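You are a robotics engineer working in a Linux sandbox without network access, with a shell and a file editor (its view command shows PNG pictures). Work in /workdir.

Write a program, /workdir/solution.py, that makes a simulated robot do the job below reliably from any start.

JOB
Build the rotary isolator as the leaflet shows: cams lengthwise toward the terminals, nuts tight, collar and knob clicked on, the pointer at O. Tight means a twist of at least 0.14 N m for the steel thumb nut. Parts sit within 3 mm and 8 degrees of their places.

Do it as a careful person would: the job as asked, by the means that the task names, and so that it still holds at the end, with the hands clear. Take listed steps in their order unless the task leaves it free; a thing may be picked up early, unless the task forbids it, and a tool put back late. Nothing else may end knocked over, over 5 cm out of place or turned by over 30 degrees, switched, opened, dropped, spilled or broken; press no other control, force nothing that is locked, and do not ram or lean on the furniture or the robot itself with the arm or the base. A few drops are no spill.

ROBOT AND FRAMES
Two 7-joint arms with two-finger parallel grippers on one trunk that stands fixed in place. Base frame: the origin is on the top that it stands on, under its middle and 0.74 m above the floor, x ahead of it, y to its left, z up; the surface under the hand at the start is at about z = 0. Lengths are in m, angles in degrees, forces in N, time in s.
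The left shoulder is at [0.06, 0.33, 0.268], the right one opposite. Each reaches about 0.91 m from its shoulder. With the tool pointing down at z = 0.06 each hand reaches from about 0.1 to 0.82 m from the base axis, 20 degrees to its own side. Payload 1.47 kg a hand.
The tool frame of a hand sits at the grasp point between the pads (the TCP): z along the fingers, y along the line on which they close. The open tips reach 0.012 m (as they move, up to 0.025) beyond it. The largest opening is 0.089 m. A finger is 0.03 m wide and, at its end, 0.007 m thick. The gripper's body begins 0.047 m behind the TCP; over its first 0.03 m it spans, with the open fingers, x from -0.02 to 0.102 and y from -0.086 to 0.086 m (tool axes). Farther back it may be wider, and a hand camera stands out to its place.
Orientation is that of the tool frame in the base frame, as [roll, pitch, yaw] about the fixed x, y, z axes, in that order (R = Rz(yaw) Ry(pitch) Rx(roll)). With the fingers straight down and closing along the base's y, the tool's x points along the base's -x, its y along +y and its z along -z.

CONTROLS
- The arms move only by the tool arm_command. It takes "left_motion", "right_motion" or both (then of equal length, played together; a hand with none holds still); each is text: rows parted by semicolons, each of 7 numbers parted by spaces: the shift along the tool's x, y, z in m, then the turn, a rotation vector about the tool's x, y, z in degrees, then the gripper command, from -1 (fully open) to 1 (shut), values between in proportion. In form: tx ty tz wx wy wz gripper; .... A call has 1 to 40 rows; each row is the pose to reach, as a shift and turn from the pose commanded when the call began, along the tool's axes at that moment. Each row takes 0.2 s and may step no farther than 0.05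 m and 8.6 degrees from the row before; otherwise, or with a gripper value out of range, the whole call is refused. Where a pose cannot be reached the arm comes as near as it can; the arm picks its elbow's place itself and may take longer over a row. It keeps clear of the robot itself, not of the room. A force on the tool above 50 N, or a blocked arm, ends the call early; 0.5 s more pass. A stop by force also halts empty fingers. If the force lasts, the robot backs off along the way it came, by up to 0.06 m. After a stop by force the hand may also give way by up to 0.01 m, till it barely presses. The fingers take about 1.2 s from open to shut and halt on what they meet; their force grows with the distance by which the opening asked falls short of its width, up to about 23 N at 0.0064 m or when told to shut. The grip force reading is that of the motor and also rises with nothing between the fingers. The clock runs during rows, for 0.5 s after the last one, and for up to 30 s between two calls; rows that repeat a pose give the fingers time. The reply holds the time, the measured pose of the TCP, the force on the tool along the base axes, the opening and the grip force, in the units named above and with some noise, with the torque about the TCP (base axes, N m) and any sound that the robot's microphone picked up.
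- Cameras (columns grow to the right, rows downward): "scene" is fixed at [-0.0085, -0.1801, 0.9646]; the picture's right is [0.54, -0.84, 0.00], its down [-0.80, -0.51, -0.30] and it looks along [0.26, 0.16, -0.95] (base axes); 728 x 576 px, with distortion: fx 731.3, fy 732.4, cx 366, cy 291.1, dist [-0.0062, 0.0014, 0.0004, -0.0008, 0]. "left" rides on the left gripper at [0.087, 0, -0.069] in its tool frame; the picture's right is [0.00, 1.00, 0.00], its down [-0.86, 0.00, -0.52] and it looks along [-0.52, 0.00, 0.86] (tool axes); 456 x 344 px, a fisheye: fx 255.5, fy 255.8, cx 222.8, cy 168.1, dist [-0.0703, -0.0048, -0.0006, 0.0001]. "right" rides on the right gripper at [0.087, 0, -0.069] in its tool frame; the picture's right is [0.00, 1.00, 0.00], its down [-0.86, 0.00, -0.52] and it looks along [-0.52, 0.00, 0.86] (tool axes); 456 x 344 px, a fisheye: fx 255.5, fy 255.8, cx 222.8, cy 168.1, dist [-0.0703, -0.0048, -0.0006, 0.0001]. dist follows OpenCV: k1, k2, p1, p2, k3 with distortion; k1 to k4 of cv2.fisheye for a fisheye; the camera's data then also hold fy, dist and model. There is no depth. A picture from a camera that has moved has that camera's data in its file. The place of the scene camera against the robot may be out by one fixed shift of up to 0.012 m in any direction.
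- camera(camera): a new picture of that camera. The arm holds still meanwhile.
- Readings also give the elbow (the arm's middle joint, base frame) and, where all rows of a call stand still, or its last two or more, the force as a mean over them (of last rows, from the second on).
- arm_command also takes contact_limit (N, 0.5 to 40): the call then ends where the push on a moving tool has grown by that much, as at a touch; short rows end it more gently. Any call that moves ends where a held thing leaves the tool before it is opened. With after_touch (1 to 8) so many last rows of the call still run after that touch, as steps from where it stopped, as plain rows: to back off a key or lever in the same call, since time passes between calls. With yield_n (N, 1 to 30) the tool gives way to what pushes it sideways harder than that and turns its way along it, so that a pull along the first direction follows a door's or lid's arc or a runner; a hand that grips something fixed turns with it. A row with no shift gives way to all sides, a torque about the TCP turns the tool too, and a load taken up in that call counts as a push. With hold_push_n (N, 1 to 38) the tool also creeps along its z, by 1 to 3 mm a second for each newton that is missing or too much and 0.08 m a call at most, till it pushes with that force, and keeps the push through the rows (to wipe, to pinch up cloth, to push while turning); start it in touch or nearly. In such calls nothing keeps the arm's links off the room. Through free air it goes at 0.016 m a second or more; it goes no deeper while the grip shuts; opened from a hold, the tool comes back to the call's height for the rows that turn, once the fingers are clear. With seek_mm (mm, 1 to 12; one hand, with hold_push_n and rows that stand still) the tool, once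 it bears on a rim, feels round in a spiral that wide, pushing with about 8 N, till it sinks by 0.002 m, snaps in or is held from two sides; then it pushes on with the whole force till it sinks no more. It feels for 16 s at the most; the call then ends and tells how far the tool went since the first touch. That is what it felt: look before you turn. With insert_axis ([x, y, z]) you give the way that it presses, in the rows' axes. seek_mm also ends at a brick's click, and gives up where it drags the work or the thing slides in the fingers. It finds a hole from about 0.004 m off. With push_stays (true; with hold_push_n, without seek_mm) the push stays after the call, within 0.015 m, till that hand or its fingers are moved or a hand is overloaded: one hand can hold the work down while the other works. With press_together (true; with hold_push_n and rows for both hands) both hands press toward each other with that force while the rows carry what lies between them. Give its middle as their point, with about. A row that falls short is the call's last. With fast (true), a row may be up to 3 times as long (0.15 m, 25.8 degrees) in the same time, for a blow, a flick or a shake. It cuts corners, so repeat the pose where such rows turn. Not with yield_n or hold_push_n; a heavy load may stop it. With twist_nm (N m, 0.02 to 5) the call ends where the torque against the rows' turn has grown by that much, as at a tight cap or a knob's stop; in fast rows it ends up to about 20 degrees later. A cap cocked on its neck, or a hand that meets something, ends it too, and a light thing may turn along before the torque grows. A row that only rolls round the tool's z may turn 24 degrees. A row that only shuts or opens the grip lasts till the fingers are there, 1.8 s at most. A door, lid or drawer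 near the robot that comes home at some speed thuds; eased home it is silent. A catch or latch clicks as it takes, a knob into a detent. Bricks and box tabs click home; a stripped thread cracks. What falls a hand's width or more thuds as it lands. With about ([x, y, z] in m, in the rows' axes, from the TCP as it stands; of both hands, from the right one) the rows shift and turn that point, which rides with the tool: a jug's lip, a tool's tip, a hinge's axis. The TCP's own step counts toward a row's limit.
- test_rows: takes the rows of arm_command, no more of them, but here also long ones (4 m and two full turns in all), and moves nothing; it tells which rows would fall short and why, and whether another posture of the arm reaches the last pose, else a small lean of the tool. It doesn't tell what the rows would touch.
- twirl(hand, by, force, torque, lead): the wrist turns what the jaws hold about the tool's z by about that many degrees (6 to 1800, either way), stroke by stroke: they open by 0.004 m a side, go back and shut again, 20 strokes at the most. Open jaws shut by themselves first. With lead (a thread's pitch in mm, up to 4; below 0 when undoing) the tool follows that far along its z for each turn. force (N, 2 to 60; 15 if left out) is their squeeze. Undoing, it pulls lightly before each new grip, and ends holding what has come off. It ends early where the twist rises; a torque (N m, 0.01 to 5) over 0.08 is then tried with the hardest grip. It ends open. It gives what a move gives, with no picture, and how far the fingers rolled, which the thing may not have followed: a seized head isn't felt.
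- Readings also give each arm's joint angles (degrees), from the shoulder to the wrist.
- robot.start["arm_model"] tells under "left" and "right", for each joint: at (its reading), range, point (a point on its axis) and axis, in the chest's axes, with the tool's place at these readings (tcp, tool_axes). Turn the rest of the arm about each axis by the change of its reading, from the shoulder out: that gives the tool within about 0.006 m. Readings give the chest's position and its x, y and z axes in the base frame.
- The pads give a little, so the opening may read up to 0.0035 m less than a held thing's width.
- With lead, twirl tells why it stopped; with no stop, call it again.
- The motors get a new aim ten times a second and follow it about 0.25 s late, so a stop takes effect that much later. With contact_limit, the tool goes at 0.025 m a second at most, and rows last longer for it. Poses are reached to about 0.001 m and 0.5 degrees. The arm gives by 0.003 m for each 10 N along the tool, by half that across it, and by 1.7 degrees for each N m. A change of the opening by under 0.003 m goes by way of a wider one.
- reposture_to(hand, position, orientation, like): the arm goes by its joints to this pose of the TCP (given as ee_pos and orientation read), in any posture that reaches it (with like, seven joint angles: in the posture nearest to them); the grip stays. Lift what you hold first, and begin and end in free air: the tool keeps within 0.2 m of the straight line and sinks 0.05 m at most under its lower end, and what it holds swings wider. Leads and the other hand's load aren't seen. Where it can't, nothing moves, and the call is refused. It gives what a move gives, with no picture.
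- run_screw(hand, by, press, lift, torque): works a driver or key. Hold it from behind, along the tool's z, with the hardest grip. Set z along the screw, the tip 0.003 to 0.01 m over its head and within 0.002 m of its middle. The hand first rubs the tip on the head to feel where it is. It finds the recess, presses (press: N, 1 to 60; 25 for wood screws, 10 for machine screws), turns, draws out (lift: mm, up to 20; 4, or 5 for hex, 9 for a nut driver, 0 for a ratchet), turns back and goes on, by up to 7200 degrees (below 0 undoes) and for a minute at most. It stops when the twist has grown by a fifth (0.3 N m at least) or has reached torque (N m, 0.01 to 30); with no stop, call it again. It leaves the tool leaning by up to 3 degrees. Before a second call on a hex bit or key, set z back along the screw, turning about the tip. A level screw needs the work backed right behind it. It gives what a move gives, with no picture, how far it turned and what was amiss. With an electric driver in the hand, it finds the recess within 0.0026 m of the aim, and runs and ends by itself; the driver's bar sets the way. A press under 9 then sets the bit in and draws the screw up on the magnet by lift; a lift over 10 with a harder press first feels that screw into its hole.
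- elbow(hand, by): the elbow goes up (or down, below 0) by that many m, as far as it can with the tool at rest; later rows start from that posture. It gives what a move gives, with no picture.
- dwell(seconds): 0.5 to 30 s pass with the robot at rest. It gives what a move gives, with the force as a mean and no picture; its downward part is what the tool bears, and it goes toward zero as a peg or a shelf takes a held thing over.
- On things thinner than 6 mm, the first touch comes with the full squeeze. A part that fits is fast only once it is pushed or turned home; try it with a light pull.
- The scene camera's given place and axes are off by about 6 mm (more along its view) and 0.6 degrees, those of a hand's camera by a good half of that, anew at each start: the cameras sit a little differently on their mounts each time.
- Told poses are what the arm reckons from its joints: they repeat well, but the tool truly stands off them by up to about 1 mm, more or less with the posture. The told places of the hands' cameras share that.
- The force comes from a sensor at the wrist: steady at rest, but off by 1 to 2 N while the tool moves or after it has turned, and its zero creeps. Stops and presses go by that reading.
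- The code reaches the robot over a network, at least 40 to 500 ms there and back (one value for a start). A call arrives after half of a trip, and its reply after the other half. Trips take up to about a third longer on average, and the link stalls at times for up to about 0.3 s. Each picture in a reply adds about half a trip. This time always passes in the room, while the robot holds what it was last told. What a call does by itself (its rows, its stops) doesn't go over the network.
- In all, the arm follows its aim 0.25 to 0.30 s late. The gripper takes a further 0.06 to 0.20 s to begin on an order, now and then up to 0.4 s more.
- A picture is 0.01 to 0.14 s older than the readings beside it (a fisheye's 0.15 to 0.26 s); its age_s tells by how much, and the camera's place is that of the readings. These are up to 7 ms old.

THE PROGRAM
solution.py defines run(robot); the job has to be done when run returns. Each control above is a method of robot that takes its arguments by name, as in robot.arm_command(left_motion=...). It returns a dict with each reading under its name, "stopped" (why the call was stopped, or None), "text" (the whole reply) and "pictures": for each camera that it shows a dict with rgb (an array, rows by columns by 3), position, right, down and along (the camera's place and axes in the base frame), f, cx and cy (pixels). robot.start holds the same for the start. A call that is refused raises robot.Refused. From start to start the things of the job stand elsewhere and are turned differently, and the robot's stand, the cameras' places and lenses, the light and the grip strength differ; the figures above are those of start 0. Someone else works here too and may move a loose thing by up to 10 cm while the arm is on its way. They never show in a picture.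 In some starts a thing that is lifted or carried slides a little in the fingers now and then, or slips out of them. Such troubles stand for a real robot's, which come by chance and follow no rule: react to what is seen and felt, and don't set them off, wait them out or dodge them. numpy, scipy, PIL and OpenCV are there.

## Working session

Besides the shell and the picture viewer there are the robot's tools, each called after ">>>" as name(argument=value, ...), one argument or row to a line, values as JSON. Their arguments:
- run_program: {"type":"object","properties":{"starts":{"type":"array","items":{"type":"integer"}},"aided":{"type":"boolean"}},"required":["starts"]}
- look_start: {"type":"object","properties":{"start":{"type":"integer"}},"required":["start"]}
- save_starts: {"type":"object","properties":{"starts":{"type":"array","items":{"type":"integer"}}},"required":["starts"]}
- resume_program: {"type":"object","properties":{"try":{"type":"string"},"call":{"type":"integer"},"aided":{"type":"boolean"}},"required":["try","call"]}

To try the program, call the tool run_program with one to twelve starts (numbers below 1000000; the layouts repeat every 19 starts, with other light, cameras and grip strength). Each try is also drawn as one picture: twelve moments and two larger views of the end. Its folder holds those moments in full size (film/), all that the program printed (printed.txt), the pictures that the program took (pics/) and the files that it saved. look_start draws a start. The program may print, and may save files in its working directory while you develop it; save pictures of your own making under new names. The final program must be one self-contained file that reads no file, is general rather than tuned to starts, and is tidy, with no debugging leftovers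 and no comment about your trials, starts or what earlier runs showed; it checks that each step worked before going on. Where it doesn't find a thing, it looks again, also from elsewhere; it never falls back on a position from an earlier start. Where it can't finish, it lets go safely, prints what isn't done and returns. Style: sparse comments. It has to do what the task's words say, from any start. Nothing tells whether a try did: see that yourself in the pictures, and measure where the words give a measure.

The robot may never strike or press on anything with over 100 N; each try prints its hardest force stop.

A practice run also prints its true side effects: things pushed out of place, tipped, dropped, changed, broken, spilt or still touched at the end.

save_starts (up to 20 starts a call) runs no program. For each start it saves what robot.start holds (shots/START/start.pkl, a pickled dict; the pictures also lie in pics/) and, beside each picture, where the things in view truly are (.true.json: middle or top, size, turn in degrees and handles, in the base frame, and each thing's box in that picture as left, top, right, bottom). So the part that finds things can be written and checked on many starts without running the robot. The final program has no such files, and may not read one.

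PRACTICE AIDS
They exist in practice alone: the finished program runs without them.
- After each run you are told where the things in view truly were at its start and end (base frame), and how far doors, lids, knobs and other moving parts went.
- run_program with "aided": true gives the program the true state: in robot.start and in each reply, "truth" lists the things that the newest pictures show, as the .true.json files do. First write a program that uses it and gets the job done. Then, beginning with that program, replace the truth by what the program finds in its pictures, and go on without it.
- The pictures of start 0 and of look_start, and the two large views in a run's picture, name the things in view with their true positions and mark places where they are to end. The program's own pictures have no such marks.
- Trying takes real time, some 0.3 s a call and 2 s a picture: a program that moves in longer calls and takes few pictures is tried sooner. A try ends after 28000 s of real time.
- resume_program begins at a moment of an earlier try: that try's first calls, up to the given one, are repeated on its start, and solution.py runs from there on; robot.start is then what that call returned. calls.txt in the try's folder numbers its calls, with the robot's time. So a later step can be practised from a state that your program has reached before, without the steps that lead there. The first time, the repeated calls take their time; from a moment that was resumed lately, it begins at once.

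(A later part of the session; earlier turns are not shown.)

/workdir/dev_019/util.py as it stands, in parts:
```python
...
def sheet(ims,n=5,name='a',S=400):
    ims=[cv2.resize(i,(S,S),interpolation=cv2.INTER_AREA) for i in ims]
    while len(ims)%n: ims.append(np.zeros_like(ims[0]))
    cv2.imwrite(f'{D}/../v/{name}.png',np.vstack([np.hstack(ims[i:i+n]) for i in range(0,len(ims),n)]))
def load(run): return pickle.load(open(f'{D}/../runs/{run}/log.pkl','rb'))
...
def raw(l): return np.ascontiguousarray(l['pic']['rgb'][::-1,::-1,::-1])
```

>>> run_program(
  starts=[16,17,18,12,9,1,2,3],
  aided=true,
)

```text
start 16: the program ran to its end; ended at 811 s after 462 calls; force stops 0; side effects: none; picture: runs/027_start16/film.png
truly, at the start (base frame, m): square spindle middle [0.415, 0.005, 0.046], turned -90.0 degrees; brown contact wafer middle [0.501, 0.351, 0.007], turned 93.0 degrees; white cam middle [0.117, -0.019, 0.007], turned -39.0 degrees; black contact wafer middle [0.188, 0.269, 0.007], turned -178.0 degrees; white cam middle [0.181, -0.026, 0.007], turned -26.0 degrees; grey contact wafer middle [0.402, 0.279, 0.007], turned -90.0 degrees; white cam middle [0.27, -0.095, 0.007], turned -111.0 degrees; top plate middle [0.44, 0.125, 0.004], turned -148.0 degrees; brass bush middle [0.202, 0.167, 0.008], turned 52.0 degrees; steel thumb nut middle [0.336, -0.007, 0.007], turned -112.0 degrees; steel thumb nut middle [0.242, 0.016, 0.007], turned -95.0 degrees; orange collar middle [0.425, -0.079, 0.011], turned -80.0 degrees; red pointer knob middle [0.463, -0.223, 0.016], turned 82.0 degrees; detent hub middle [0.325, 0.12, 0.012], turned to 0.0 degrees (shut 0.0, open 90.0); leaflet middle [0.615, 0.068, 0.133], turned -91.0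 degrees; red lead middle [0.342, -0.28, 0.003]
truly, at the end (base frame, m): square spindle middle [0.325, 0.12, 0.05], turned -90.0 degrees; brown contact wafer middle [0.325, 0.12, 0.027], turned -90.0 degrees; black contact wafer middle [0.325, 0.12, 0.041], turned 90.0 degrees; grey contact wafer middle [0.325, 0.12, 0.055], turned -91.0 degrees; top plate middle [0.325, 0.12, 0.066], turned -91.0 degrees; brass bush middle [0.325, 0.12, 0.07], turned 36.0 degrees; steel thumb nut middle [0.325, 0.158, 0.077], turned -179.0 degrees; steel thumb nut middle [0.325, 0.082, 0.077], turned -152.0 degrees; orange collar middle [0.325, 0.12, 0.081], turned -90.0 degrees; red pointer knob middle [0.325, 0.12, 0.097], turned -90.0 degrees; yellow plug middle [0.223, -0.402, 0.006], turned -90.0 degrees; yellow plug middle [0.223, -0.354, 0.006], turned -90.0 degrees; yellow lead middle [0.342, -0.378, 0.003]; red plug middle [0.223, -0.304, 0.006], turned -90.0 degrees; red lead middle [0.342, -0.28, 0.003]; red plug middle [0.223, -0.256, 0.006], turned -90.0 degrees
truly, parts that move: detent hub turns from 0 (shut) to 90 (open) degrees: 0 at the start, 0 to 0 on the way, 0 at the end
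The isolator is built.

start 17: the program ran to its end; ended at 52 s after 32 calls; force stops 0; side effects: none; picture: runs/027_start17/film.png
truly, at the start (base frame, m): square spindle middle [0.415, -0.095, 0.046], turned -90.0 degrees; brown contact wafer middle [0.464, 0.268, 0.007], turned 64.0 degrees; white cam middle [0.205, -0.065, 0.007], turned 42.0 degrees; black contact wafer middle [0.136, 0.21, 0.007], turned -130.0 degrees; white cam middle [0.148, -0.044, 0.007], turned -40.0 degrees; grey contact wafer middle [0.226, 0.043, 0.007], turned 134.0 degrees; white cam middle [0.207, -0.238, 0.007], turned 145.0 degrees; top plate middle [0.356, 0.23, 0.004], turned 59.0 degrees; brass bush middle [0.124, -0.127, 0.008], turned -144.0 degrees; steel thumb nut middle [0.315, -0.139, 0.007], turned -2.0 degrees; steel thumb nut middle [0.332, -0.201, 0.007], turned 49.0 degrees; orange collar middle [0.439, -0.179, 0.011], turned -76.0 degrees; red pointer knob middle [0.41, -0.304, 0.016], turned -138.0 degrees; leaflet middle [0.606, -0.051, 0.133], turned -95.0 degrees; detent hub middle [0.325, 0.02, 0.012], turned to 0.0 degrees (shut 0.0, open 90.0); red lead middle [0.342, -0.38, 0.003]
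truly, at the end (base frame, m): square spindle middle [0.415, -0.095, 0.046], turned -90.0 degrees; brown contact wafer middle [0.464, 0.268, 0.007], turned 64.0 degrees; white cam middle [0.205, -0.065, 0.007], turned 42.0 degrees; black contact wafer middle [0.136, 0.21, 0.007], turned -130.0 degrees; white cam middle [0.148, -0.044, 0.007], turned -40.0 degrees; grey contact wafer middle [0.226, 0.043, 0.007], turned 134.0 degrees; white cam middle [0.207, -0.238, 0.007], turned 145.0 degrees; top plate middle [0.356, 0.23, 0.004], turned 59.0 degrees; brass bush middle [0.124, -0.127, 0.008], turned -144.0 degrees; steel thumb nut middle [0.315, -0.139, 0.007], turned -2.0 degrees; steel thumb nut middle [0.332, -0.201, 0.007], turned 49.0 degrees; orange collar middle [0.439, -0.179, 0.011], turned -76.0 degrees; red pointer knob middle [0.41, -0.304, 0.016], turned -138.0 degrees; red plug middle [0.223, -0.404, 0.006], turned -90.0 degrees; yellow plug middle [0.223, -0.454, 0.006], turned -90.0 degrees; red plug middle [0.223, -0.356, 0.006], turned -90.0 degrees
truly, parts that move: detent hub turns from 0 (shut) to 90 (open) degrees: 0 at the start, 0 to 0 on the way, 0 at the end
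Stopped: the base was not seen clearly. Not done: spindle, cam, brown wafer, cam, black wafer, cam, grey wafer, top plate, bush, nut, nut, collar, knob.

start 18: the program ran to its end; ended at 858 s after 471 calls; force stops 0; side effects: none; picture: runs/027_start18/film.png
truly, at the start (base frame, m): square spindle middle [0.415, 0.005, 0.046], turned -90.0 degrees; brown contact wafer middle [0.418, 0.384, 0.007], turned 5.0 degrees; white cam middle [0.304, -0.001, 0.007], turned 93.0 degrees; black contact wafer middle [0.203, 0.119, 0.007], turned -68.0 degrees; white cam middle [0.141, 0.034, 0.007], turned 174.0 degrees; grey contact wafer middle [0.26, 0.321, 0.007], turned 47.0 degrees; white cam middle [0.245, -0.192, 0.007], turned 105.0 degrees; top plate middle [0.437, 0.209, 0.004], turned 129.0 degrees; brass bush middle [0.166, 0.228, 0.008], turned -174.0 degrees; steel thumb nut middle [0.356, -0.094, 0.007], turned -87.0 degrees; steel thumb nut middle [0.291, -0.142, 0.007], turned -174.0 degrees; orange collar middle [0.435, -0.071, 0.011], turned -46.0 degrees; red pointer knob middle [0.364, -0.177, 0.016], turned -87.0 degrees; detent hub middle [0.325, 0.12, 0.012], turned to 0.0 degrees (shut 0.0, open 90.0); red lead middle [0.342, -0.28, 0.003]; leaflet middle [0.606, 0.121, 0.133], turned -90.0 degrees
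truly, at the end (base frame, m): square spindle middle [0.325, 0.12, 0.05], turned -90.0 degrees; brown contact wafer middle [0.325, 0.12, 0.027], turned -90.0 degrees; black contact wafer middle [0.325, 0.12, 0.041], turned -91.0 degrees; grey contact wafer middle [0.325, 0.12, 0.055], turned -90.0 degrees; top plate middle [0.325, 0.12, 0.066], turned 90.0 degrees; brass bush middle [0.325, 0.12, 0.07], turned 109.0 degrees; steel thumb nut middle [0.325, 0.158, 0.077], turned -64.0 degrees; steel thumb nut middle [0.325, 0.082, 0.077], turned -156.0 degrees; orange collar middle [0.325, 0.12, 0.081], turned -90.0 degrees; red pointer knob middle [0.325, 0.12, 0.097], turned -90.0 degrees; yellow plug middle [0.223, -0.402, 0.006], turned -90.0 degrees; yellow plug middle [0.223, -0.354, 0.006], turned -90.0 degrees; yellow lead middle [0.342, -0.378, 0.003]; red plug middle [0.223, -0.304, 0.006], turned -90.0 degrees; red lead middle [0.342, -0.28, 0.003]; red plug middle [0.223, -0.256, 0.006], turned -90.0 degrees
truly, parts that move: detent hub turns from 0 (shut) to 90 (open) degrees: 0 at the start, 0 to 0 on the way, 0 at the end
Trying again: the grey wafer slipped out of the fingers.
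The isolator is built.

start 12: the program ran to its end; ended at 723 s after 431 calls; force stops 0; side effects: none; picture: runs/027_start12/film.png
truly, at the start (base frame, m): square spindle middle [0.415, -0.095, 0.046], turned -90.0 degrees; brown contact wafer middle [0.197, 0.057, 0.007], turned 153.0 degrees; white cam middle [0.132, -0.041, 0.007], turned -128.0 degrees; black contact wafer middle [0.172, 0.237, 0.007], turned -71.0 degrees; white cam middle [0.217, -0.129, 0.007], turned 18.0 degrees; grey contact wafer middle [0.426, 0.247, 0.007], turned 86.0 degrees; white cam middle [0.249, -0.267, 0.007], turned 40.0 degrees; top plate middle [0.447, 0.031, 0.004], turned -64.0 degrees; brass bush middle [0.48, -0.274, 0.008], turned -176.0 degrees; steel thumb nut middle [0.294, -0.21, 0.007], turned -5.0 degrees; steel thumb nut middle [0.323, -0.307, 0.007], turned 143.0 degrees; orange collar middle [0.425, -0.179, 0.011], turned -61.0 degrees; red pointer knob middle [0.417, -0.295, 0.016], turned 102.0 degrees; detent hub middle [0.325, 0.02, 0.012], turned to 0.0 degrees (shut 0.0, open 90.0); leaflet middle [0.615, -0.007, 0.133], turned -89.0 degrees; red lead middle [0.342, -0.38, 0.003]
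truly, at the end (base frame, m): square spindle middle [0.325, 0.02, 0.05], turned -90.0 degrees; brown contact wafer middle [0.325, 0.02, 0.027], turned 90.0 degrees; black contact wafer middle [0.325, 0.02, 0.041], turned -90.0 degrees; grey contact wafer middle [0.325, 0.02, 0.055], turned 90.0 degrees; white cam middle [0.325, 0.02, 0.055], turned 90.0 degrees; top plate middle [0.325, 0.02, 0.066], turned -90.0 degrees; steel thumb nut middle [0.325, 0.058, 0.077], turned 37.0 degrees; steel thumb nut middle [0.325, -0.018, 0.077], turned -147.0 degrees; orange collar middle [0.325, 0.02, 0.081], turned -90.0 degrees; red pointer knob middle [0.325, 0.02, 0.097], turned -90.0 degrees; red plug middle [0.223, -0.404, 0.006], turned -90.0 degrees; yellow plug middle [0.223, -0.454, 0.006], turned -90.0 degrees; red plug middle [0.223, -0.356, 0.006], turned -90.0 degrees; red lead middle [0.342, -0.38, 0.003]; yellow plug middle [0.223, -0.502, 0.006], turned -90.0 degrees; yellow lead middle [0.342, -0.478, 0.003]
truly, parts that move: detent hub turns from 0 (shut) to 90 (open) degrees: 0 at the start, 0 to 0 on the way, 0 at the end
The isolator is built.

start 9: the program ran to its end; ended at 569 s after 296 calls; force stops 0; side effects: none; picture: runs/027_start9/film.png
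truly, at the start (base frame, m): square spindle middle [0.365, -0.045, 0.046], turned -90.0 degrees; brown contact wafer middle [0.418, 0.265, 0.007], turned -35.0 degrees; white cam middle [0.193, -0.05, 0.007], turned 65.0 degrees; black contact wafer middle [0.073, 0.199, 0.007], turned -58.0 degrees; white cam middle [0.102, -0.041, 0.007], turned 34.0 degrees; grey contact wafer middle [0.255, 0.263, 0.007], turned -55.0 degrees; white cam middle [0.102, -0.171, 0.007], turned 132.0 degrees; top plate middle [0.136, 0.065, 0.004], turned 86.0 degrees; brass bush middle [0.35, 0.059, 0.008], turned 167.0 degrees; steel thumb nut middle [0.281, -0.066, 0.007], turned -56.0 degrees; steel thumb nut middle [0.228, -0.227, 0.007], turned -49.0 degrees; orange collar middle [0.363, -0.158, 0.011], turned -112.0 degrees; red pointer knob middle [0.375, -0.263, 0.016], turned -3.0 degrees; leaflet middle [0.536, -0.014, 0.133], turned -88.0 degrees; detent hub middle [0.275, 0.07, 0.012], turned to 0.0 degrees (shut 0.0, open 90.0); red lead middle [0.292, -0.33, 0.003]
truly, at the end (base frame, m): grey contact wafer middle [0.255, 0.263, 0.007], turned -55.0 degrees; top plate middle [0.136, 0.065, 0.004], turned 86.0 degrees; steel thumb nut middle [0.228, -0.227, 0.007], turned -49.0 degrees; orange collar middle [0.363, -0.158, 0.011], turned -112.0 degrees; red pointer knob middle [0.375, -0.263, 0.016], turned -3.0 degrees; yellow lead middle [0.292, -0.428, 0.003]; yellow plug middle [0.173, -0.404, 0.006], turned -90.0 degrees; red lead middle [0.292, -0.33, 0.003]; yellow plug middle [0.173, -0.452, 0.006], turned -90.0 degrees; red plug middle [0.173, -0.354, 0.006], turned -90.0 degrees; red plug middle [0.173, -0.306, 0.006], turned -90.0 degrees; wiring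 chart middle [0.509, -0.64, 0.133], turned -90.0 degrees
truly, parts that move: detent hub turns from 0 (shut) to 90 (open) degrees: 0 at the start, 0 to 0 on the way, 0 at the end
Stopped: the cam was not found. Not done: cam, grey wafer, top plate, bush, nut, nut, collar, knob.

start 1: the program ran to its end; ended at 539 s after 350 calls; force stops 0; side effects: none; picture: runs/027_start1/film.png
truly, at the start (base frame, m): square spindle middle [0.415, -0.095, 0.046], turned -90.0 degrees; brown contact wafer middle [0.412, 0.281, 0.007], turned -118.0 degrees; white cam middle [0.17, -0.049, 0.007], turned 155.0 degrees; black contact wafer middle [0.203, 0.313, 0.007], turned 53.0 degrees; white cam middle [0.164, -0.096, 0.007], turned -53.0 degrees; grey contact wafer middle [0.234, -0.012, 0.007], turned -88.0 degrees; white cam middle [0.096, -0.232, 0.007], turned 109.0 degrees; top plate middle [0.425, 0.1, 0.004], turned 155.0 degrees; brass bush middle [0.123, 0.17, 0.008], turned 4.0 degrees; steel thumb nut middle [0.359, -0.159, 0.007], turned 144.0 degrees; steel thumb nut middle [0.428, -0.313, 0.007], turned 103.0 degrees; orange collar middle [0.43, -0.18, 0.011], turned -76.0 degrees; red pointer knob middle [0.297, -0.144, 0.016], turned 14.0 degrees; red lead middle [0.342, -0.38, 0.003]; red plug middle [0.223, -0.356, 0.006], turned -90.0 degrees; detent hub middle [0.325, 0.02, 0.012], turned to 0.0 degrees (shut 0.0, open 90.0)
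truly, at the end (base frame, m): brown contact wafer middle [0.325, 0.02, 0.027], turned 90.0 degrees; black contact wafer middle [0.325, 0.02, 0.041], turned 90.0 degrees; white cam middle [0.325, 0.02, 0.055], turned -90.0 degrees; grey contact wafer middle [0.247, 0.058, 0.009], turned -30.0 degrees; white cam middle [0.325, 0.02, 0.041], turned 90.0 degrees; top plate middle [0.425, 0.1, 0.004], turned 155.0 degrees; brass bush middle [0.123, 0.17, 0.008], turned 4.0 degrees; steel thumb nut middle [0.359, -0.159, 0.007], turned 144.0 degrees; steel thumb nut middle [0.428, -0.313, 0.007], turned 103.0 degrees; orange collar middle [0.43, -0.18, 0.011], turned -76.0 degrees; red pointer knob middle [0.297, -0.144, 0.016], turned 14.0 degrees; red plug middle [0.223, -0.404, 0.006], turned -90.0 degrees; yellow plug middle [0.223, -0.454, 0.006], turned -90.0 degrees; red plug middle [0.223, -0.356, 0.006], turned -90.0 degrees; red lead middle [0.342, -0.38, 0.003]; yellow plug middle [0.223, -0.502, 0.006], turned -90.0 degrees
truly, parts that move: detent hub turns from 0 (shut) to 90 (open) degrees: 0 at the start, 0 to 0 on the way, 0 at the end
Trying again: the grey wafer slipped out of the fingers.
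Stopped: the grey wafer could not be picked up. Not done: grey wafer, top plate, bush, nut, nut, collar, knob.

start 2: the program ran to its end; ended at 682 s after 424 calls; force stops 0; side effects: none; picture: runs/027_start2/film.png
truly, at the start (base frame, m): square spindle middle [0.415, 0.005, 0.046], turned -90.0 degrees; brown contact wafer middle [0.434, 0.337, 0.007], turned -3.0 degrees; white cam middle [0.311, -0.057, 0.007], turned -70.0 degrees; black contact wafer middle [0.183, 0.244, 0.007], turned -7.0 degrees; white cam middle [0.242, 0.001, 0.007], turned -73.0 degrees; grey contact wafer middle [0.448, 0.105, 0.007], turned -95.0 degrees; white cam middle [0.207, -0.116, 0.007], turned -143.0 degrees; top plate middle [0.188, 0.127, 0.004], turned 101.0 degrees; brass bush middle [0.099, 0.032, 0.008], turned 171.0 degrees; steel thumb nut middle [0.352, 0.016, 0.007], turned 64.0 degrees; steel thumb nut middle [0.314, -0.186, 0.007], turned -121.0 degrees; orange collar middle [0.411, -0.065, 0.011], turned -148.0 degrees; red pointer knob middle [0.389, -0.156, 0.016], turned -53.0 degrees; detent hub middle [0.325, 0.12, 0.012], turned to 0.0 degrees (shut 0.0, open 90.0); leaflet middle [0.61, 0.031, 0.133], turned -91.0 degrees; red lead middle [0.342, -0.28, 0.003]
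truly, at the end (base frame, m): square spindle middle [0.325, 0.12, 0.05], turned -90.0 degrees; brown contact wafer middle [0.325, 0.12, 0.027], turned -90.0 degrees; black contact wafer middle [0.325, 0.121, 0.041], turned -90.0 degrees; grey contact wafer middle [0.325, 0.12, 0.055], turned -90.0 degrees; top plate middle [0.325, 0.12, 0.066], turned 90.0 degrees; brass bush middle [0.195, 0.036, 0.008], turned 121.0 degrees; steel thumb nut middle [0.352, 0.016, 0.007], turned 64.0 degrees; steel thumb nut middle [0.314, -0.186, 0.007], turned -121.0 degrees; orange collar middle [0.411, -0.065, 0.011], turned -148.0 degrees; red pointer knob middle [0.389, -0.156, 0.016], turned -53.0 degrees; yellow plug middle [0.223, -0.402, 0.006], turned -90.0 degrees; yellow plug middle [0.223, -0.354, 0.006], turned -90.0 degrees; yellow lead middle [0.342, -0.378, 0.003]; red plug middle [0.223, -0.304, 0.006], turned -90.0 degrees; red lead middle [0.342, -0.28, 0.003]; red plug middle [0.223, -0.256, 0.006], turned -90.0 degrees
truly, parts that move: detent hub turns from 0 (shut) to 90 (open) degrees: 0 at the start, 0 to 0 on the way, 0 at the end
Trying again: the brown wafer slipped out of the fingers.
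Trying again: the bush slipped out of the fingers.
Stopped: the bush could not be picked up. Not done: bush, nut, nut, collar, knob.

start 3: the program ran to its end; ended at 764 s after 464 calls; force stops 0; side effects: none; picture: runs/027_start3/film.png
truly, at the start (base frame, m): square spindle middle [0.415, 0.005, 0.046], turned -90.0 degrees; brown contact wafer middle [0.325, 0.426, 0.007], turned 120.0 degrees; white cam middle [0.261, 0.016, 0.007], turned -51.0 degrees; black contact wafer middle [0.19, 0.111, 0.007], turned 24.0 degrees; white cam middle [0.228, -0.061, 0.007], turned -139.0 degrees; grey contact wafer middle [0.257, 0.255, 0.007], turned -75.0 degrees; white cam middle [0.074, -0.075, 0.007], turned 113.0 degrees; top plate middle [0.439, 0.195, 0.004], turned 91.0 degrees; brass bush middle [0.11, 0.209, 0.008], turned -104.0 degrees; steel thumb nut middle [0.395, 0.051, 0.007], turned 176.0 degrees; steel thumb nut middle [0.274, -0.195, 0.007], turned 119.0 degrees; orange collar middle [0.407, -0.074, 0.011], turned -7.0 degrees; red pointer knob middle [0.392, -0.207, 0.016], turned 0.0 degrees; detent hub middle [0.325, 0.12, 0.012], turned to 0.0 degrees (shut 0.0, open 90.0); leaflet middle [0.607, 0.057, 0.133], turned -87.0 degrees; red lead middle [0.342, -0.28, 0.003]
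truly, at the end (base frame, m): square spindle middle [0.325, 0.12, 0.05], turned -91.0 degrees; brown contact wafer middle [0.325, 0.12, 0.027], turned 90.0 degrees; black contact wafer middle [0.325, 0.12, 0.041], turned -90.0 degrees; grey contact wafer middle [0.325, 0.12, 0.055], turned 90.0 degrees; top plate middle [0.325, 0.12, 0.066], turned 90.0 degrees; brass bush middle [0.325, 0.12, 0.07], turned -119.0 degrees; steel thumb nut middle [0.325, 0.082, 0.077], turned 108.0 degrees; steel thumb nut middle [0.325, 0.158, 0.077], turned 161.0 degrees; orange collar middle [0.325, 0.12, 0.081], turned -90.0 degrees; red pointer knob middle [0.325, 0.12, 0.097], turned -90.0 degrees; yellow plug middle [0.223, -0.402, 0.006], turned -90.0 degrees; yellow plug middle [0.223, -0.354, 0.006], turned -90.0 degrees; yellow lead middle [0.342, -0.378, 0.003]; red plug middle [0.223, -0.304, 0.006], turned -90.0 degrees; red lead middle [0.342, -0.28, 0.003]; red plug middle [0.223, -0.256, 0.006], turned -90.0 degrees
truly, parts that move: detent hub turns from 0 (shut) to 90 (open) degrees: 0 at the start, 0 to 0 on the way, 0 at the end
The isolator is built.
```

```bash
cd /workdir/runs; cat 027_start17/out.txt; for s in 9 1 2; do echo == $s; grep -E "PRINT|FAILED|HALTED|REFUSED|FETCH|SEARCH|AFTER DROP|end;|left the|loose" 027_start$s/out.txt | cut -c1-330; done
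```

```text
[29 43] fit calibrate d [ 0.2 -3.3  0. ] [-0.2  0.   0. ] score 0.38 
[29 43] PRINT Stopped: the base was not seen clearly. Not done: spindle, cam, brown wafer, cam, black wafer, cam, grey wafer, top plate, bush, nut, nut, collar, knob.
[32 52] end; real 69 s, 9 pictures
== 9
[74 139] loose black wafer 72,197,122 q1.73; grey wafer 253,262,125 q1.52; brown wafer 417,264,145 q1.48; top plate 137,66,86 q1.76; cam 103,-40,36 q1.89; cam 101,-170,132 q1.92; cam 192,-50,66 q1.87; nut 280,-66,0 q1.84; nut 228,-227,0 q1.84; collar 363,-158,247 q1.64; spindle 365,-45,-1 q1.66; knob 374,-265,355 q1.37; bush 350
[93 176] plan cam right (0, 0, 130, 23) lean 6 [ 101.7 -167.6   29.9] [442.2   6. ] room 15 FETCH
[111 204] GRAB FAILED cam z 145 [ 215.4 -129.5   -0. ] [102.3   0.   -0. ] truth [ 215. -131.] z[0.0, 0.014] yaw 148.0 tilt 0
[112 204] plan cam right (0, 0, 130, 23) lean 12 [108.4 -41.7  29.6] [346.1  12. ] room 18 FETCH
[117 211] GRAB FAILED cam z 49 [103.3 -40.4   0. ] [36.1  0.   0. ] truth [193. -50.] z[0.0, 0.014] yaw 65.0 tilt 0
[177 325] plan black wafer left (-10, 0, 0, 54) lean 12 [ 79.7 185.1  26.7] [301.7  12. ] room 41 FETCH
[210 380] SEARCH right (0.22, 0.16, 0.22, 0, 0)
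[215 390] SEARCH right (0.19, 0.1, 0.21, -125, 10)
[218 398] SEARCH right (0.22, 0.06, 0.22, -160, 10)
[221 403] SEARCH right (0.13, 0.1, 0.2, -30, 5)
[224 411] SEARCH right (0.21, 0.0, 0.24, -90, 5)
[227 416] SEARCH right (0.36, 0.06, 0.22, 180, 10)
[230 423] SEARCH right (0.33, 0.25, 0.24, -90, 5)
[233 429] SEARCH right (0.44, 0.14, 0.2, 180, 5)
[236 436] SEARCH left (0.21, 0.0, 0.24, -90, 5)
[241 447] SEARCH right (0.3, 0.38, 0.22, 0, 0)
[245 457] SEARCH right (0.42, 0.3, 0.22, -160, 10)
[248 465] SEARCH left (0.22, 0.06, 0.22, -160, 10)
[253 476] SEARCH right (0.24, 0.46, 0.2, -60, 5)
[257 485] SEARCH left (0.19, 0.1, 0.21, -125, 10)
[261 492] SEARCH left (0.36, 0.06, 0.22, 180, 10)
[264 498] SEARCH left (0.13, 0.1, 0.2, -30, 5)
[267 506] SEARCH right (0.4, 0.44, 0.2, -120, 5)
[272 516] SEARCH left (0.22, 0.16, 0.22, 0, 0)
[276 524] SEARCH left (0.44, 0.14, 0.2, 180, 5)
[279 532] SEARCH left (0.33, 0.25, 0.24, -90, 5)
[282 538] SEARCH left (0.42, 0.3, 0.22, -160, 10)
[285 544] SEARCH left (0.3, 0.38, 0.22, 0, 0)
[288 552] SEARCH left (0.24, 0.46, 0.2, -60, 5)
[291 557] SEARCH left (0.4, 0.44, 0.2, -120, 5)
[294 562] PRINT Stopped: the cam was not found. Not done: cam, grey wafer, top plate, bush, nut, nut, collar, knob.
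[296 569] end; real 814 s, 80 pictures
== 1
[58 87] loose black wafer 203,311,52 q1.59; bush 123,169,0 q1.82; brown wafer 410,279,62 q1.64; grey wafer 234,-11,92 q1.80; cam 170,-49,156 q1.89; cam 164,-95,127 q1.87; cam 96,-231,110 q1.84; top plate 424,100,155 q1.70; spindle 414,-95,0 q1.53; collar 428,-180,284 q1.29; nut 358,-159,0 q1.93; nut 426,-312,0 q1.83; knob 296,-1
[117 196] plan cam right (0, 0, 130, 23) lean 18 [ 100.3 -224.1   30.5] [420.3  18. ] room 30 FETCH
[135 223] GRAB FAILED cam z 145 [ 289.8 -235.5    0. ] [72.7  0.  -0. ] truth [ 294. -233.] z[0.0, 0.014] yaw 109.0 tilt 0
[156 258] plan black wafer left (0, -31, 90, 54) lean 6 [229.3 291.   27. ] [322.1   6. ] room 59 FETCH
[214 347] plan grey wafer left (0, 31, 90, 54) lean 0 [203.7 -13.1  27.1] [182.1   0. ] room 24 FETCH
[224 362] arm_c {} at [202.6 -14.3 145.6] part z 118.5 F [0.3, 0.0, -0.1] gap 0.0 J7 -120.2 Tz 0.0 | stopped in row 5 (left hand): the held thing left the tool; the commanded pose is now the measured one | 
[224 362] HALTED ('the left hand was stopped on its way',)
[228 366] AFTER DROP truth [247.  58.] z[-0.001, 0.019] yaw -30.0 tilt 3
[228 366] PRINT Trying again: the grey wafer slipped out of the fingers.
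[231 370] AFTER DROP truth [247.  58.] z[-0.001, 0.019] yaw -30.0 tilt 3
[234 373] GRAB FAILED grey wafer z 48 [247.1  58.5   0. ] [151.5   0.    0. ] truth [247.  58.] z[-0.001, 0.019] yaw -30.0 tilt 3
[235 375] SEARCH left (0.22, 0.06, 0.22, -160, 10)
[244 386] GRAB FAILED grey wafer z 48 [246.9  57.9   0. ] [151.3   0.    0. ] truth [247.  58.] z[-0.001, 0.019] yaw -30.0 tilt 3
[245 388] SEARCH left (0.22, 0.06, 0.22, -160, 10)
[255 404] GRAB FAILED grey wafer z 48 [247.2  57.4   0. ] [151.3   0.    0. ] truth [247.  58.] z[-0.001, 0.019] yaw -30.0 tilt 3
[256 406] SEARCH left (0.22, 0.06, 0.22, -160, 10)
[266 422] GRAB FAILED grey wafer z 48 [246.9  57.8   0. ] [151.1   0.    0. ] truth [247.  58.] z[-0.001, 0.019] yaw -30.0 tilt 3
[267 424] SEARCH left (0.22, 0.06, 0.22, -160, 10)
[276 434] GRAB FAILED grey wafer z 48 [247.   57.5   0. ] [151.2   0.    0. ] truth [247.  58.] z[-0.001, 0.019] yaw -30.0 tilt 3
[277 436] SEARCH left (0.22, 0.06, 0.22, -160, 10)
[286 447] GRAB FAILED grey wafer z 48 [246.9  57.7   0. ] [151.   0.   0.] truth [247.  58.] z[-0.001, 0.019] yaw -30.0 tilt 3
[287 449] SEARCH left (0.22, 0.06, 0.22, -160, 10)
[297 465] GRAB FAILED grey wafer z 48 [247.1  57.6   0. ] [151.1   0.    0. ] truth [247.  58.] z[-0.001, 0.019] yaw -30.0 tilt 3
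[298 467] SEARCH left (0.22, 0.06, 0.22, -160, 10)
[308 483] GRAB FAILED grey wafer z 48 [247.   57.7   0. ] [151.   0.   0.] truth [247.  58.] z[-0.001, 0.019] yaw -30.0 tilt 3
[309 485] SEARCH left (0.22, 0.06, 0.22, -160, 10)
[318 495] GRAB FAILED grey wafer z 48 [246.9  57.8   0. ] [151.1   0.    0. ] truth [247.  58.] z[-0.001, 0.019] yaw -30.0 tilt 3
[319 497] SEARCH left (0.22, 0.06, 0.22, -160, 10)
[328 507] GRAB FAILED grey wafer z 48 [247.2  57.7   0. ] [151.1   0.    0. ] truth [247.  58.] z[-0.001, 0.019] yaw -30.0 tilt 3
[329 509] SEARCH left (0.22, 0.06, 0.22, -160, 10)
[338 520] GRAB FAILED grey wafer z 48 [247.   57.7   0. ] [151.3   0.    0. ] truth [247.  58.] z[-0.001, 0.019] yaw -30.0 tilt 3
[339 522] SEARCH left (0.22, 0.06, 0.22, -160, 10)
[348 533] GRAB FAILED grey wafer z 48 [247.2  57.6   0. ] [151.4   0.    0. ] truth [247.  58.] z[-0.001, 0.019] yaw -30.0 tilt 3
[349 535] PRINT Stopped: the grey wafer could not be picked up. Not done: grey wafer, top plate, bush, nut, nut, collar, knob.
[350 539] end; real 820 s, 94 pictures
== 2
[58 97] loose top plate 187,126,102 q1.84; black wafer 182,242,173 q1.62; brown wafer 432,336,-2 q1.72; bush 100,31,0 q1.49; cam 206,-115,38 q1.90; cam 240,2,108 q1.84; grey wafer 446,105,84 q1.53; collar 409,-64,212 q1.46; spindle 413,6,-0 q1.56; nut 350,17,0 q1.91; nut 312,-184,0 q1.90; cam 310,-57,110 q1.86; knob 387,-156,304
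[109 198] arm_c {} at [398.  219.8 144.3] part z 117.0 F [-0.2, -0.9, -0.1] gap 0.0 J7 -36.6 Tz 0.0 | stopped in row 7 (left hand): the held thing left the tool; the commanded pose is now the measured one | heard: thud
[109 198] HALTED ('the left hand was stopped on its way',)
[113 202] AFTER DROP truth [427. 308.] z[0.0, 0.014] yaw -15.0 tilt 0
[113 202] PRINT Trying again: the brown wafer slipped out of the fingers.
[116 207] AFTER DROP truth [427. 308.] z[0.0, 0.014] yaw -15.0 tilt 0
[151 270] plan black wafer left (-10, 0, 0, 54) lean 12 [196.7 240.3  26.7] [353.2  12. ] room 20 FETCH
[260 446] plan bush left (0, 0, 0, 22) lean 12 [103.8  31.2  33.1] [ 0. 12.] room 11 FETCH
[286 485] arm_c {} at [170.6  26.  145.7] part z 111.8 F [0.0, 0.0, 0.0] gap 0.0 J7 -20.6 Tz 0.0 | stopped in row 5 (left hand): the held thing left the tool; the commanded pose is now the measured one | 
[286 485] HALTED ('the left hand was stopped on its way',)
[290 490] AFTER DROP truth [194.  36.] z[0.0, 0.015] yaw 122.0 tilt 180
[290 490] PRINT Trying again: the bush slipped out of the fingers.
[290 490] SEARCH left (0.21, 0.0, 0.24, -90, 5)
[293 493] AFTER DROP truth [194.  36.] z[0.0, 0.015] yaw 122.0 tilt 180
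[303 507] GRAB FAILED bush z 33 [194.2  32.    0. ] [0. 0. 0.] truth [194.  36.] z[0.0, 0.015] yaw 121.0 tilt 180
[314 520] GRAB FAILED bush z 34 [195.4  33.5   0. ] [0. 0. 0.] truth [195.  36.] z[0.0, 0.015] yaw 121.0 tilt 180
[325 534] GRAB FAILED bush z 33 [195.2  33.5   0. ] [0. 0. 0.] truth [195.  36.] z[0.0, 0.015] yaw 121.0 tilt 180
[336 549] GRAB FAILED bush z 34 [196.8  34.    0. ] [0. 0. 0.] truth [195.  36.] z[0.0, 0.015] yaw 121.0 tilt 180
[347 564] GRAB FAILED bush z 34 [194.8  33.4   0. ] [0. 0. 0.] truth [195.  36.] z[0.0, 0.015] yaw 121.0 tilt 180
[354 572] GRAB FAILED bush z 49 [197.7  34.7   0. ] [0. 0. 0.] truth [195.  36.] z[0.0, 0.015] yaw 121.0 tilt 180
[355 575] SEARCH left (0.21, 0.0, 0.24, -90, 5)
[358 577] SEARCH left (0.22, 0.06, 0.22, -160, 10)
[371 599] GRAB FAILED bush z 33 [192.9  35.1   0. ] [0. 0. 0.] truth [195.  36.] z[0.0, 0.015] yaw 121.0 tilt 180
[382 615] GRAB FAILED bush z 33 [198.1  34.7   0. ] [0. 0. 0.] truth [195.  36.] z[0.0, 0.015] yaw 121.0 tilt 180
[386 622] GRAB FAILED bush z 145 [193.9  33.9   0. ] [0. 0. 0.] truth [195.  36.] z[0.0, 0.015] yaw 121.0 tilt 180
[386 622] SEARCH left (0.22, 0.06, 0.22, -160, 10)
[399 643] GRAB FAILED bush z 33 [193.3  35.4   0. ] [0. 0. 0.] truth [195.  36.] z[0.0, 0.015] yaw 121.0 tilt 180
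[410 660] GRAB FAILED bush z 33 [193.6  33.8   0. ] [0. 0. 0.] truth [195.  37.] z[0.0, 0.015] yaw 121.0 tilt 180
[421 674] GRAB FAILED bush z 34 [197.7  37.1   0. ] [0. 0. 0.] truth [195.  36.] z[0.0, 0.015] yaw 121.0 tilt 180
[422 676] PRINT Stopped: the bush could not be picked up. Not done: bush, nut, nut, collar, knob.
[424 681] end; real 920 s, 101 pictures
```

```bash
cd /workdir/runs; sed -n 1,75p 027_start9/out.txt | cut -c1-420; cd ../dev; cat > t17.py <<'E'
from util import *
L=load('027_start17')
sheet([cv2.copyMakeBorder(raw(l),56,56,0,0,0) for l in L],3,S=456)
E
python3 t17.py
```

```text
[45 86] fit calibrate d [2.6 1.1 0. ] [-0.1  0.   0. ] score 0.82 
[45 86] base left [275.  70.   0.] [270.2   0.    0. ] mount [  87.1   -1.9  -68.3 -423.6 -427.9 1526.3]
[74 139] fit calibrate d [-0.1 -0.   0. ] [-0.2  0.   0. ] score 0.84 
[74 139] base right [274.9  70.    0. ] [270.   0.   0.] mount [  84.8   -0.2  -70.3 -431.5 -424.1 1527.8]
[74 139] loose black wafer 72,197,122 q1.73; grey wafer 253,262,125 q1.52; brown wafer 417,264,145 q1.48; top plate 137,66,86 q1.76; cam 103,-40,36 q1.89; cam 101,-170,132 q1.92; cam 192,-50,66 q1.87; nut 280,-66,0 q1.84; nut 228,-227,0 q1.84; collar 363,-158,247 q1.64; spindle 365,-45,-1 q1.66; knob 374,-265,355 q1.37; bush 350,59,0 q1.78
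[74 139] ======== step 0 spindle
[75 139] plan spindle right (0, 0, 0, 8) lean 0 [365.1 -44.9  74.9] [-0.6  0. ] room 27 
[84 164] fit memorise d [-0. -0. -0.] [ 0. -0. -0.] score 0.02 expected [364.9 -44.8   4. ] [-0.6  0.   0. ]truth [365. -45.] z[0.004, 0.088] yaw -90.0 tilt 0
[84 164] take spindle [364.9 -44.8   4. ] [-0.6  0.   0. ] gap 0.008 offset [-0.  -0.1 70.8] truth [365. -45.] z[0.004, 0.088] yaw -90.0 tilt 0
[87 169] fit watch d [-0.  -0.1  0. ] [-0.1 -0.  -0. ] score 0.64 expected [274.8  70.3 112.5] [ 0.1  0.4 -0.1]truth [275.  70.] z[0.112, 0.197] yaw -89.0 tilt 1
[87 169] watch True slide 0.0 z 112.3 truth [275.  70.] z[0.112, 0.197] yaw -89.0 tilt 1
[89 173] release spindle [274.6  70.1   8.3] [-0.4  0.1  0.1] F [ 0.2  0.1 -0.3]
[92 176] fit is_seated d [ 0.1  0.1 -0.1] [-0.3  0.   0. ] score 0.79 expected [274.9  70.    8. ] [360.   0.   0.]truth [275.  70.] z[0.008, 0.092] yaw -90.0 tilt 0
[92 176] ======== step 1 cam
[93 176] plan cam right (0, 0, 130, 23) lean 6 [ 101.7 -167.6   29.9] [442.2   6. ] room 15 FETCH
[102 190] fit memorise d [-0.2  0.   0. ] [-0.1 -0.5  0.9] score 0.33 expected [ 101.8 -170.1    0. ] [131.1   0.    0. ]truth [ 102. -171.] z[0.0, 0.015] yaw 177.0 tilt 2
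[102 190] take cam [ 101.8 -170.1    0. ] [131.1   0.    0. ] gap 0.0189 offset [ 0.7 -0.  29.9] truth [ 102. -171.] z[0.0, 0.015] yaw 177.0 tilt 2
[106 198] arm_c {'contact_limit': 3.0} at [ 217.  -127.7   29.2] part z -0.7 F [0.2, -0.1, 0.1] gap 0.0189 J7 52.5 Tz -0.01 | stopped in row 14 (right hand): TOUCH; line | 
[106 198] release cam [ 215.4 -129.5   -0.6] [102.3   0.1  -0.3] F [ 0.2 -0.1  0.1]
[109 202] plan cam right (0, 0, 90, 18.5) lean 0 [ 215.4 -129.5   30.1] [372.3   0. ] room 38 
[111 204] GRAB FAILED cam z 145 [ 215.4 -129.5   -0. ] [102.3   0.   -0. ] truth [ 215. -131.] z[0.0, 0.014] yaw 148.0 tilt 0
[112 204] plan cam right (0, 0, 130, 23) lean 12 [108.4 -41.7  29.6] [346.1  12. ] room 18 FETCH
[117 211] GRAB FAILED cam z 49 [103.3 -40.4   0. ] [36.1  0.   0. ] truth [193. -50.] z[0.0, 0.014] yaw 65.0 tilt 0
[119 213] plan cam right (0, 0, 90, 18.5) lean 0 [192.7 -50.2  30.1] [334.9   0. ] room 37 
[128 224] fit memorise d [-0.2 -0.3 -0.3] [-0.3 -0.6  0. ] score 0.73 expected [192.6 -50.4  -0. ] [65.2  0.   0. ]truth [193. -51.] z[0.0, 0.014] yaw 65.0 tilt 0
[128 224] take cam [192.6 -50.4  -0. ] [65.2  0.   0. ] gap 0.0184 offset [-0.1 -0.  30.1] truth [193. -51.] z[0.0, 0.014] yaw 65.0 tilt 0
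[131 228] fit watch d [ 0.1  0.1 -0.4] [-0.  -1.1 -0.5] score 0.68 expected [275.1  69.5 114.2] [89.4 -0.6  0.1]truth [276.  70.] z[0.114, 0.128] yaw 90.0 tilt 0
[131 228] watch True slide 0.0 z 114.5 truth [276.  70.] z[0.114, 0.128] yaw 90.0 tilt 0
[133 238] release cam [274.8  70.6  25.9] [89.7  0.   0.1] F [ 0.2 -0.6 -0.3]
[136 241] fit is_seated d [ 0.1 -0.3 -0. ] [0.1 0.  0. ] score 0.68 expected [274.9  70.   20. ] [450.   0.   0.]truth [275.  70.] z[0.02, 0.034] yaw 90.0 tilt 0
[136 241] ======== step 2 brown wafer
[139 249] plan brown wafer left (0, 0, 0, 54) lean 0 [416.5 264.4  27.1] [144.7   0. ] room 44 
[148 265] fit memorise d [-0.  -0.2  0.1] [ 0.1 -0.2 -0.4] score 0.76 expected [418.4 264.4   0. ] [145.   0.   0.]truth [418. 265.] z[0.0, 0.014] yaw -35.0 tilt 0
[148 265] take brown wafer [418.4 264.4   0. ] [145.   0.   0.] gap 0.0541 offset [ 0.3  0.  27.2] truth [418. 265.] z[0.0, 0.014] yaw -35.0 tilt 0
[151 274] fit watch d [-0.   0.1 -0.1] [ 0.3  0.  -0.1] score 0.65 expected [275.7  70.1 118.4] [-89.3  -0.1  -0.5]truth [276.  69.] z[0.119, 0.133] yaw 91.0 tilt 0
[151 274] watch True slide 0.0 z 118.6 truth [276.  69.] z[0.119, 0.133] yaw 91.0 tilt 0
[153 283] release brown wafer [274.9  70.2  20.7] [-89.9   0.1  -0.1] F [-0.2  0.4 -0.7]
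[156 286] fit is_seated d [ 0.2  0.9 -2. ] [0.4 0.  0. ] score 0.86 expected [275.  70.  20.] [270.2   0.    0. ]truth [275.  70.] z[0.02, 0.034] yaw 90.0 tilt 0
[156 286] ======== step 3 cam
[158 290] plan cam right (0, 0, 90, 18.5) lean 0 [ 214.8 -130.8   30.1] [417.4   0. ] room 55 
[167 302] fit memorise d [ 0.2 -0.2 -0.1] [ 0.1 -0.2 -0. ] score 0.71 expected [ 215.6 -131.    -0. ] [148.   0.   0.]truth [ 215. -131.] z[0.0, 0.014] yaw 148.0 tilt 0
[167 302] take cam [ 215.6 -131.    -0. ] [148.   0.   0.] gap 0.0184 offset [-0.3  0.2 29.9] truth [ 215. -131.] z[0.0, 0.014] yaw 148.0 tilt 0
[170 307] fit watch d [ 0.  -0.2 -0.6] [-0.1 -1.7  0.7] score 0.69 expected [274.7  69.6 115.3] [90.1 -0.3  0.2]truth [275.  70.] z[0.115, 0.129] yaw 90.0 tilt 0
[170 307] watch True slide 0.0 z 115.3 truth [275.  70.] z[0.115, 0.129] yaw 90.0 tilt 0
[172 316] release cam [274.8  70.3  34.6] [90.  -0.1  0.3] F [-0.2 -0.1 -0.2]
[175 320] fit is_seated d [0.5 0.4 0.2] [-0.1  0.   0. ] score 0.80 expected [274.9  70.   34. ] [450.   0.   0.]truth [275.  70.] z[0.02, 0.034] yaw 90.0 tilt 0
[175 320] ======== step 4 black wafer
[177 325] plan black wafer left (-10, 0, 0, 54) lean 12 [ 79.7 185.1  26.7] [301.7  12. ] room 41 FETCH
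[186 339] fit memorise d [ 0.2  0.4 -0. ] [-0.2  0.1  0.1] score 0.64 expected [ 72.2 199.6  -0. ] [121.4   0.    0. ]truth [ 73. 199.] z[0.0, 0.014] yaw -59.0 tilt 0
[186 339] take black wafer [ 72.2 199.6  -0. ] [-238.6    0.     0. ] gap 0.0541 offset [-8.4  0.1 29. ] truth [ 73. 199.] z[0.0, 0.014] yaw -59.0 tilt 0
[190 350] arm_c {'contact_limit': 3.0} at [319.1 387.4  26.4] part z -2.6 F [0.0, 0.2, 0.6] gap 0.0541 J7 53.5 Tz 0.01 | stopped in row 14 (left hand): TOUCH; line | 
[190 350] release black wafer [305.2 384.2  -0.2] [-167.3    0.1    0.1] F [0.  0.2 0.6]
[193 353] plan black wafer left (0, 0, 0, 54) lean 0 [305.2 384.2  27.1] [12.7  0. ] room 53 
[202 364] fit memorise d [-0.   0.3 -0.3] [-0.1  0.3  0.5] score 0.66 expected [304.9 384.6   0. ] [-166.8    0.     0. ]truth [306. 385.] z[0.0, 0.014] yaw 13.0 tilt 0
[202 364] take black wafer [304.9 384.6   0. ] [-166.8    0.     0. ] gap 0.0541 offset [-0.5 -0.  26.9] truth [306. 385.] z[0.0, 0.014] yaw 13.0 tilt 0
[205 370] fit watch d [-0.2  0.  -0. ] [ 0.4  0.2 -0.1] score 0.56 expected [274.4  69.7 116.8] [89.9 -0.1  0.6]truth [274.  69.] z[0.117, 0.132] yaw -90.0 tilt 0
[205 370] watch True slide 0.0 z 117.4 truth [274.  69.] z[0.117, 0.132] yaw -90.0 tilt 0
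[207 378] release black wafer [274.6  70.5  34.4] [90.5  0.  -0.2] F [-0.3  0.1 -0.5]
[210 380] fit is_seated d [-0.1  0.8 -2.4] [0.2 0.  0. ] score 0.76 expected [275.  70.  34.] [450.2   0.    0. ]truth [275.  70.] z[0.034, 0.048] yaw -90.0 tilt 0
[210 380] ======== step 5 cam
[210 380] SEARCH right (0.22, 0.16, 0.22, 0, 0)
[215 390] SEARCH right (0.19, 0.1, 0.21, -125, 10)
[218 398] SEARCH right (0.22, 0.06, 0.22, -160, 10)
[221 403] SEARCH right (0.13, 0.1, 0.2, -30, 5)
[224 411] SEARCH right (0.21, 0.0, 0.24, -90, 5)
[227 416] SEARCH right (0.36, 0.06, 0.22, 180, 10)
[230 423] SEARCH right (0.33, 0.25, 0.24, -90, 5)
[233 429] SEARCH right (0.44, 0.14, 0.2, 180, 5)
[236 436] SEARCH left (0.21, 0.0, 0.24, -90, 5)
[241 447] SEARCH right (0.3, 0.38, 0.22, 0, 0)
[245 457] SEARCH right (0.42, 0.3, 0.22, -160, 10)
[248 465] SEARCH left (0.22, 0.06, 0.22, -160, 10)
[253 476] SEARCH right (0.24, 0.46, 0.2, -60, 5)
[257 485] SEARCH left (0.19, 0.1, 0.21, -125, 10)
[261 492] SEARCH left (0.36, 0.06, 0.22, 180, 10)
```

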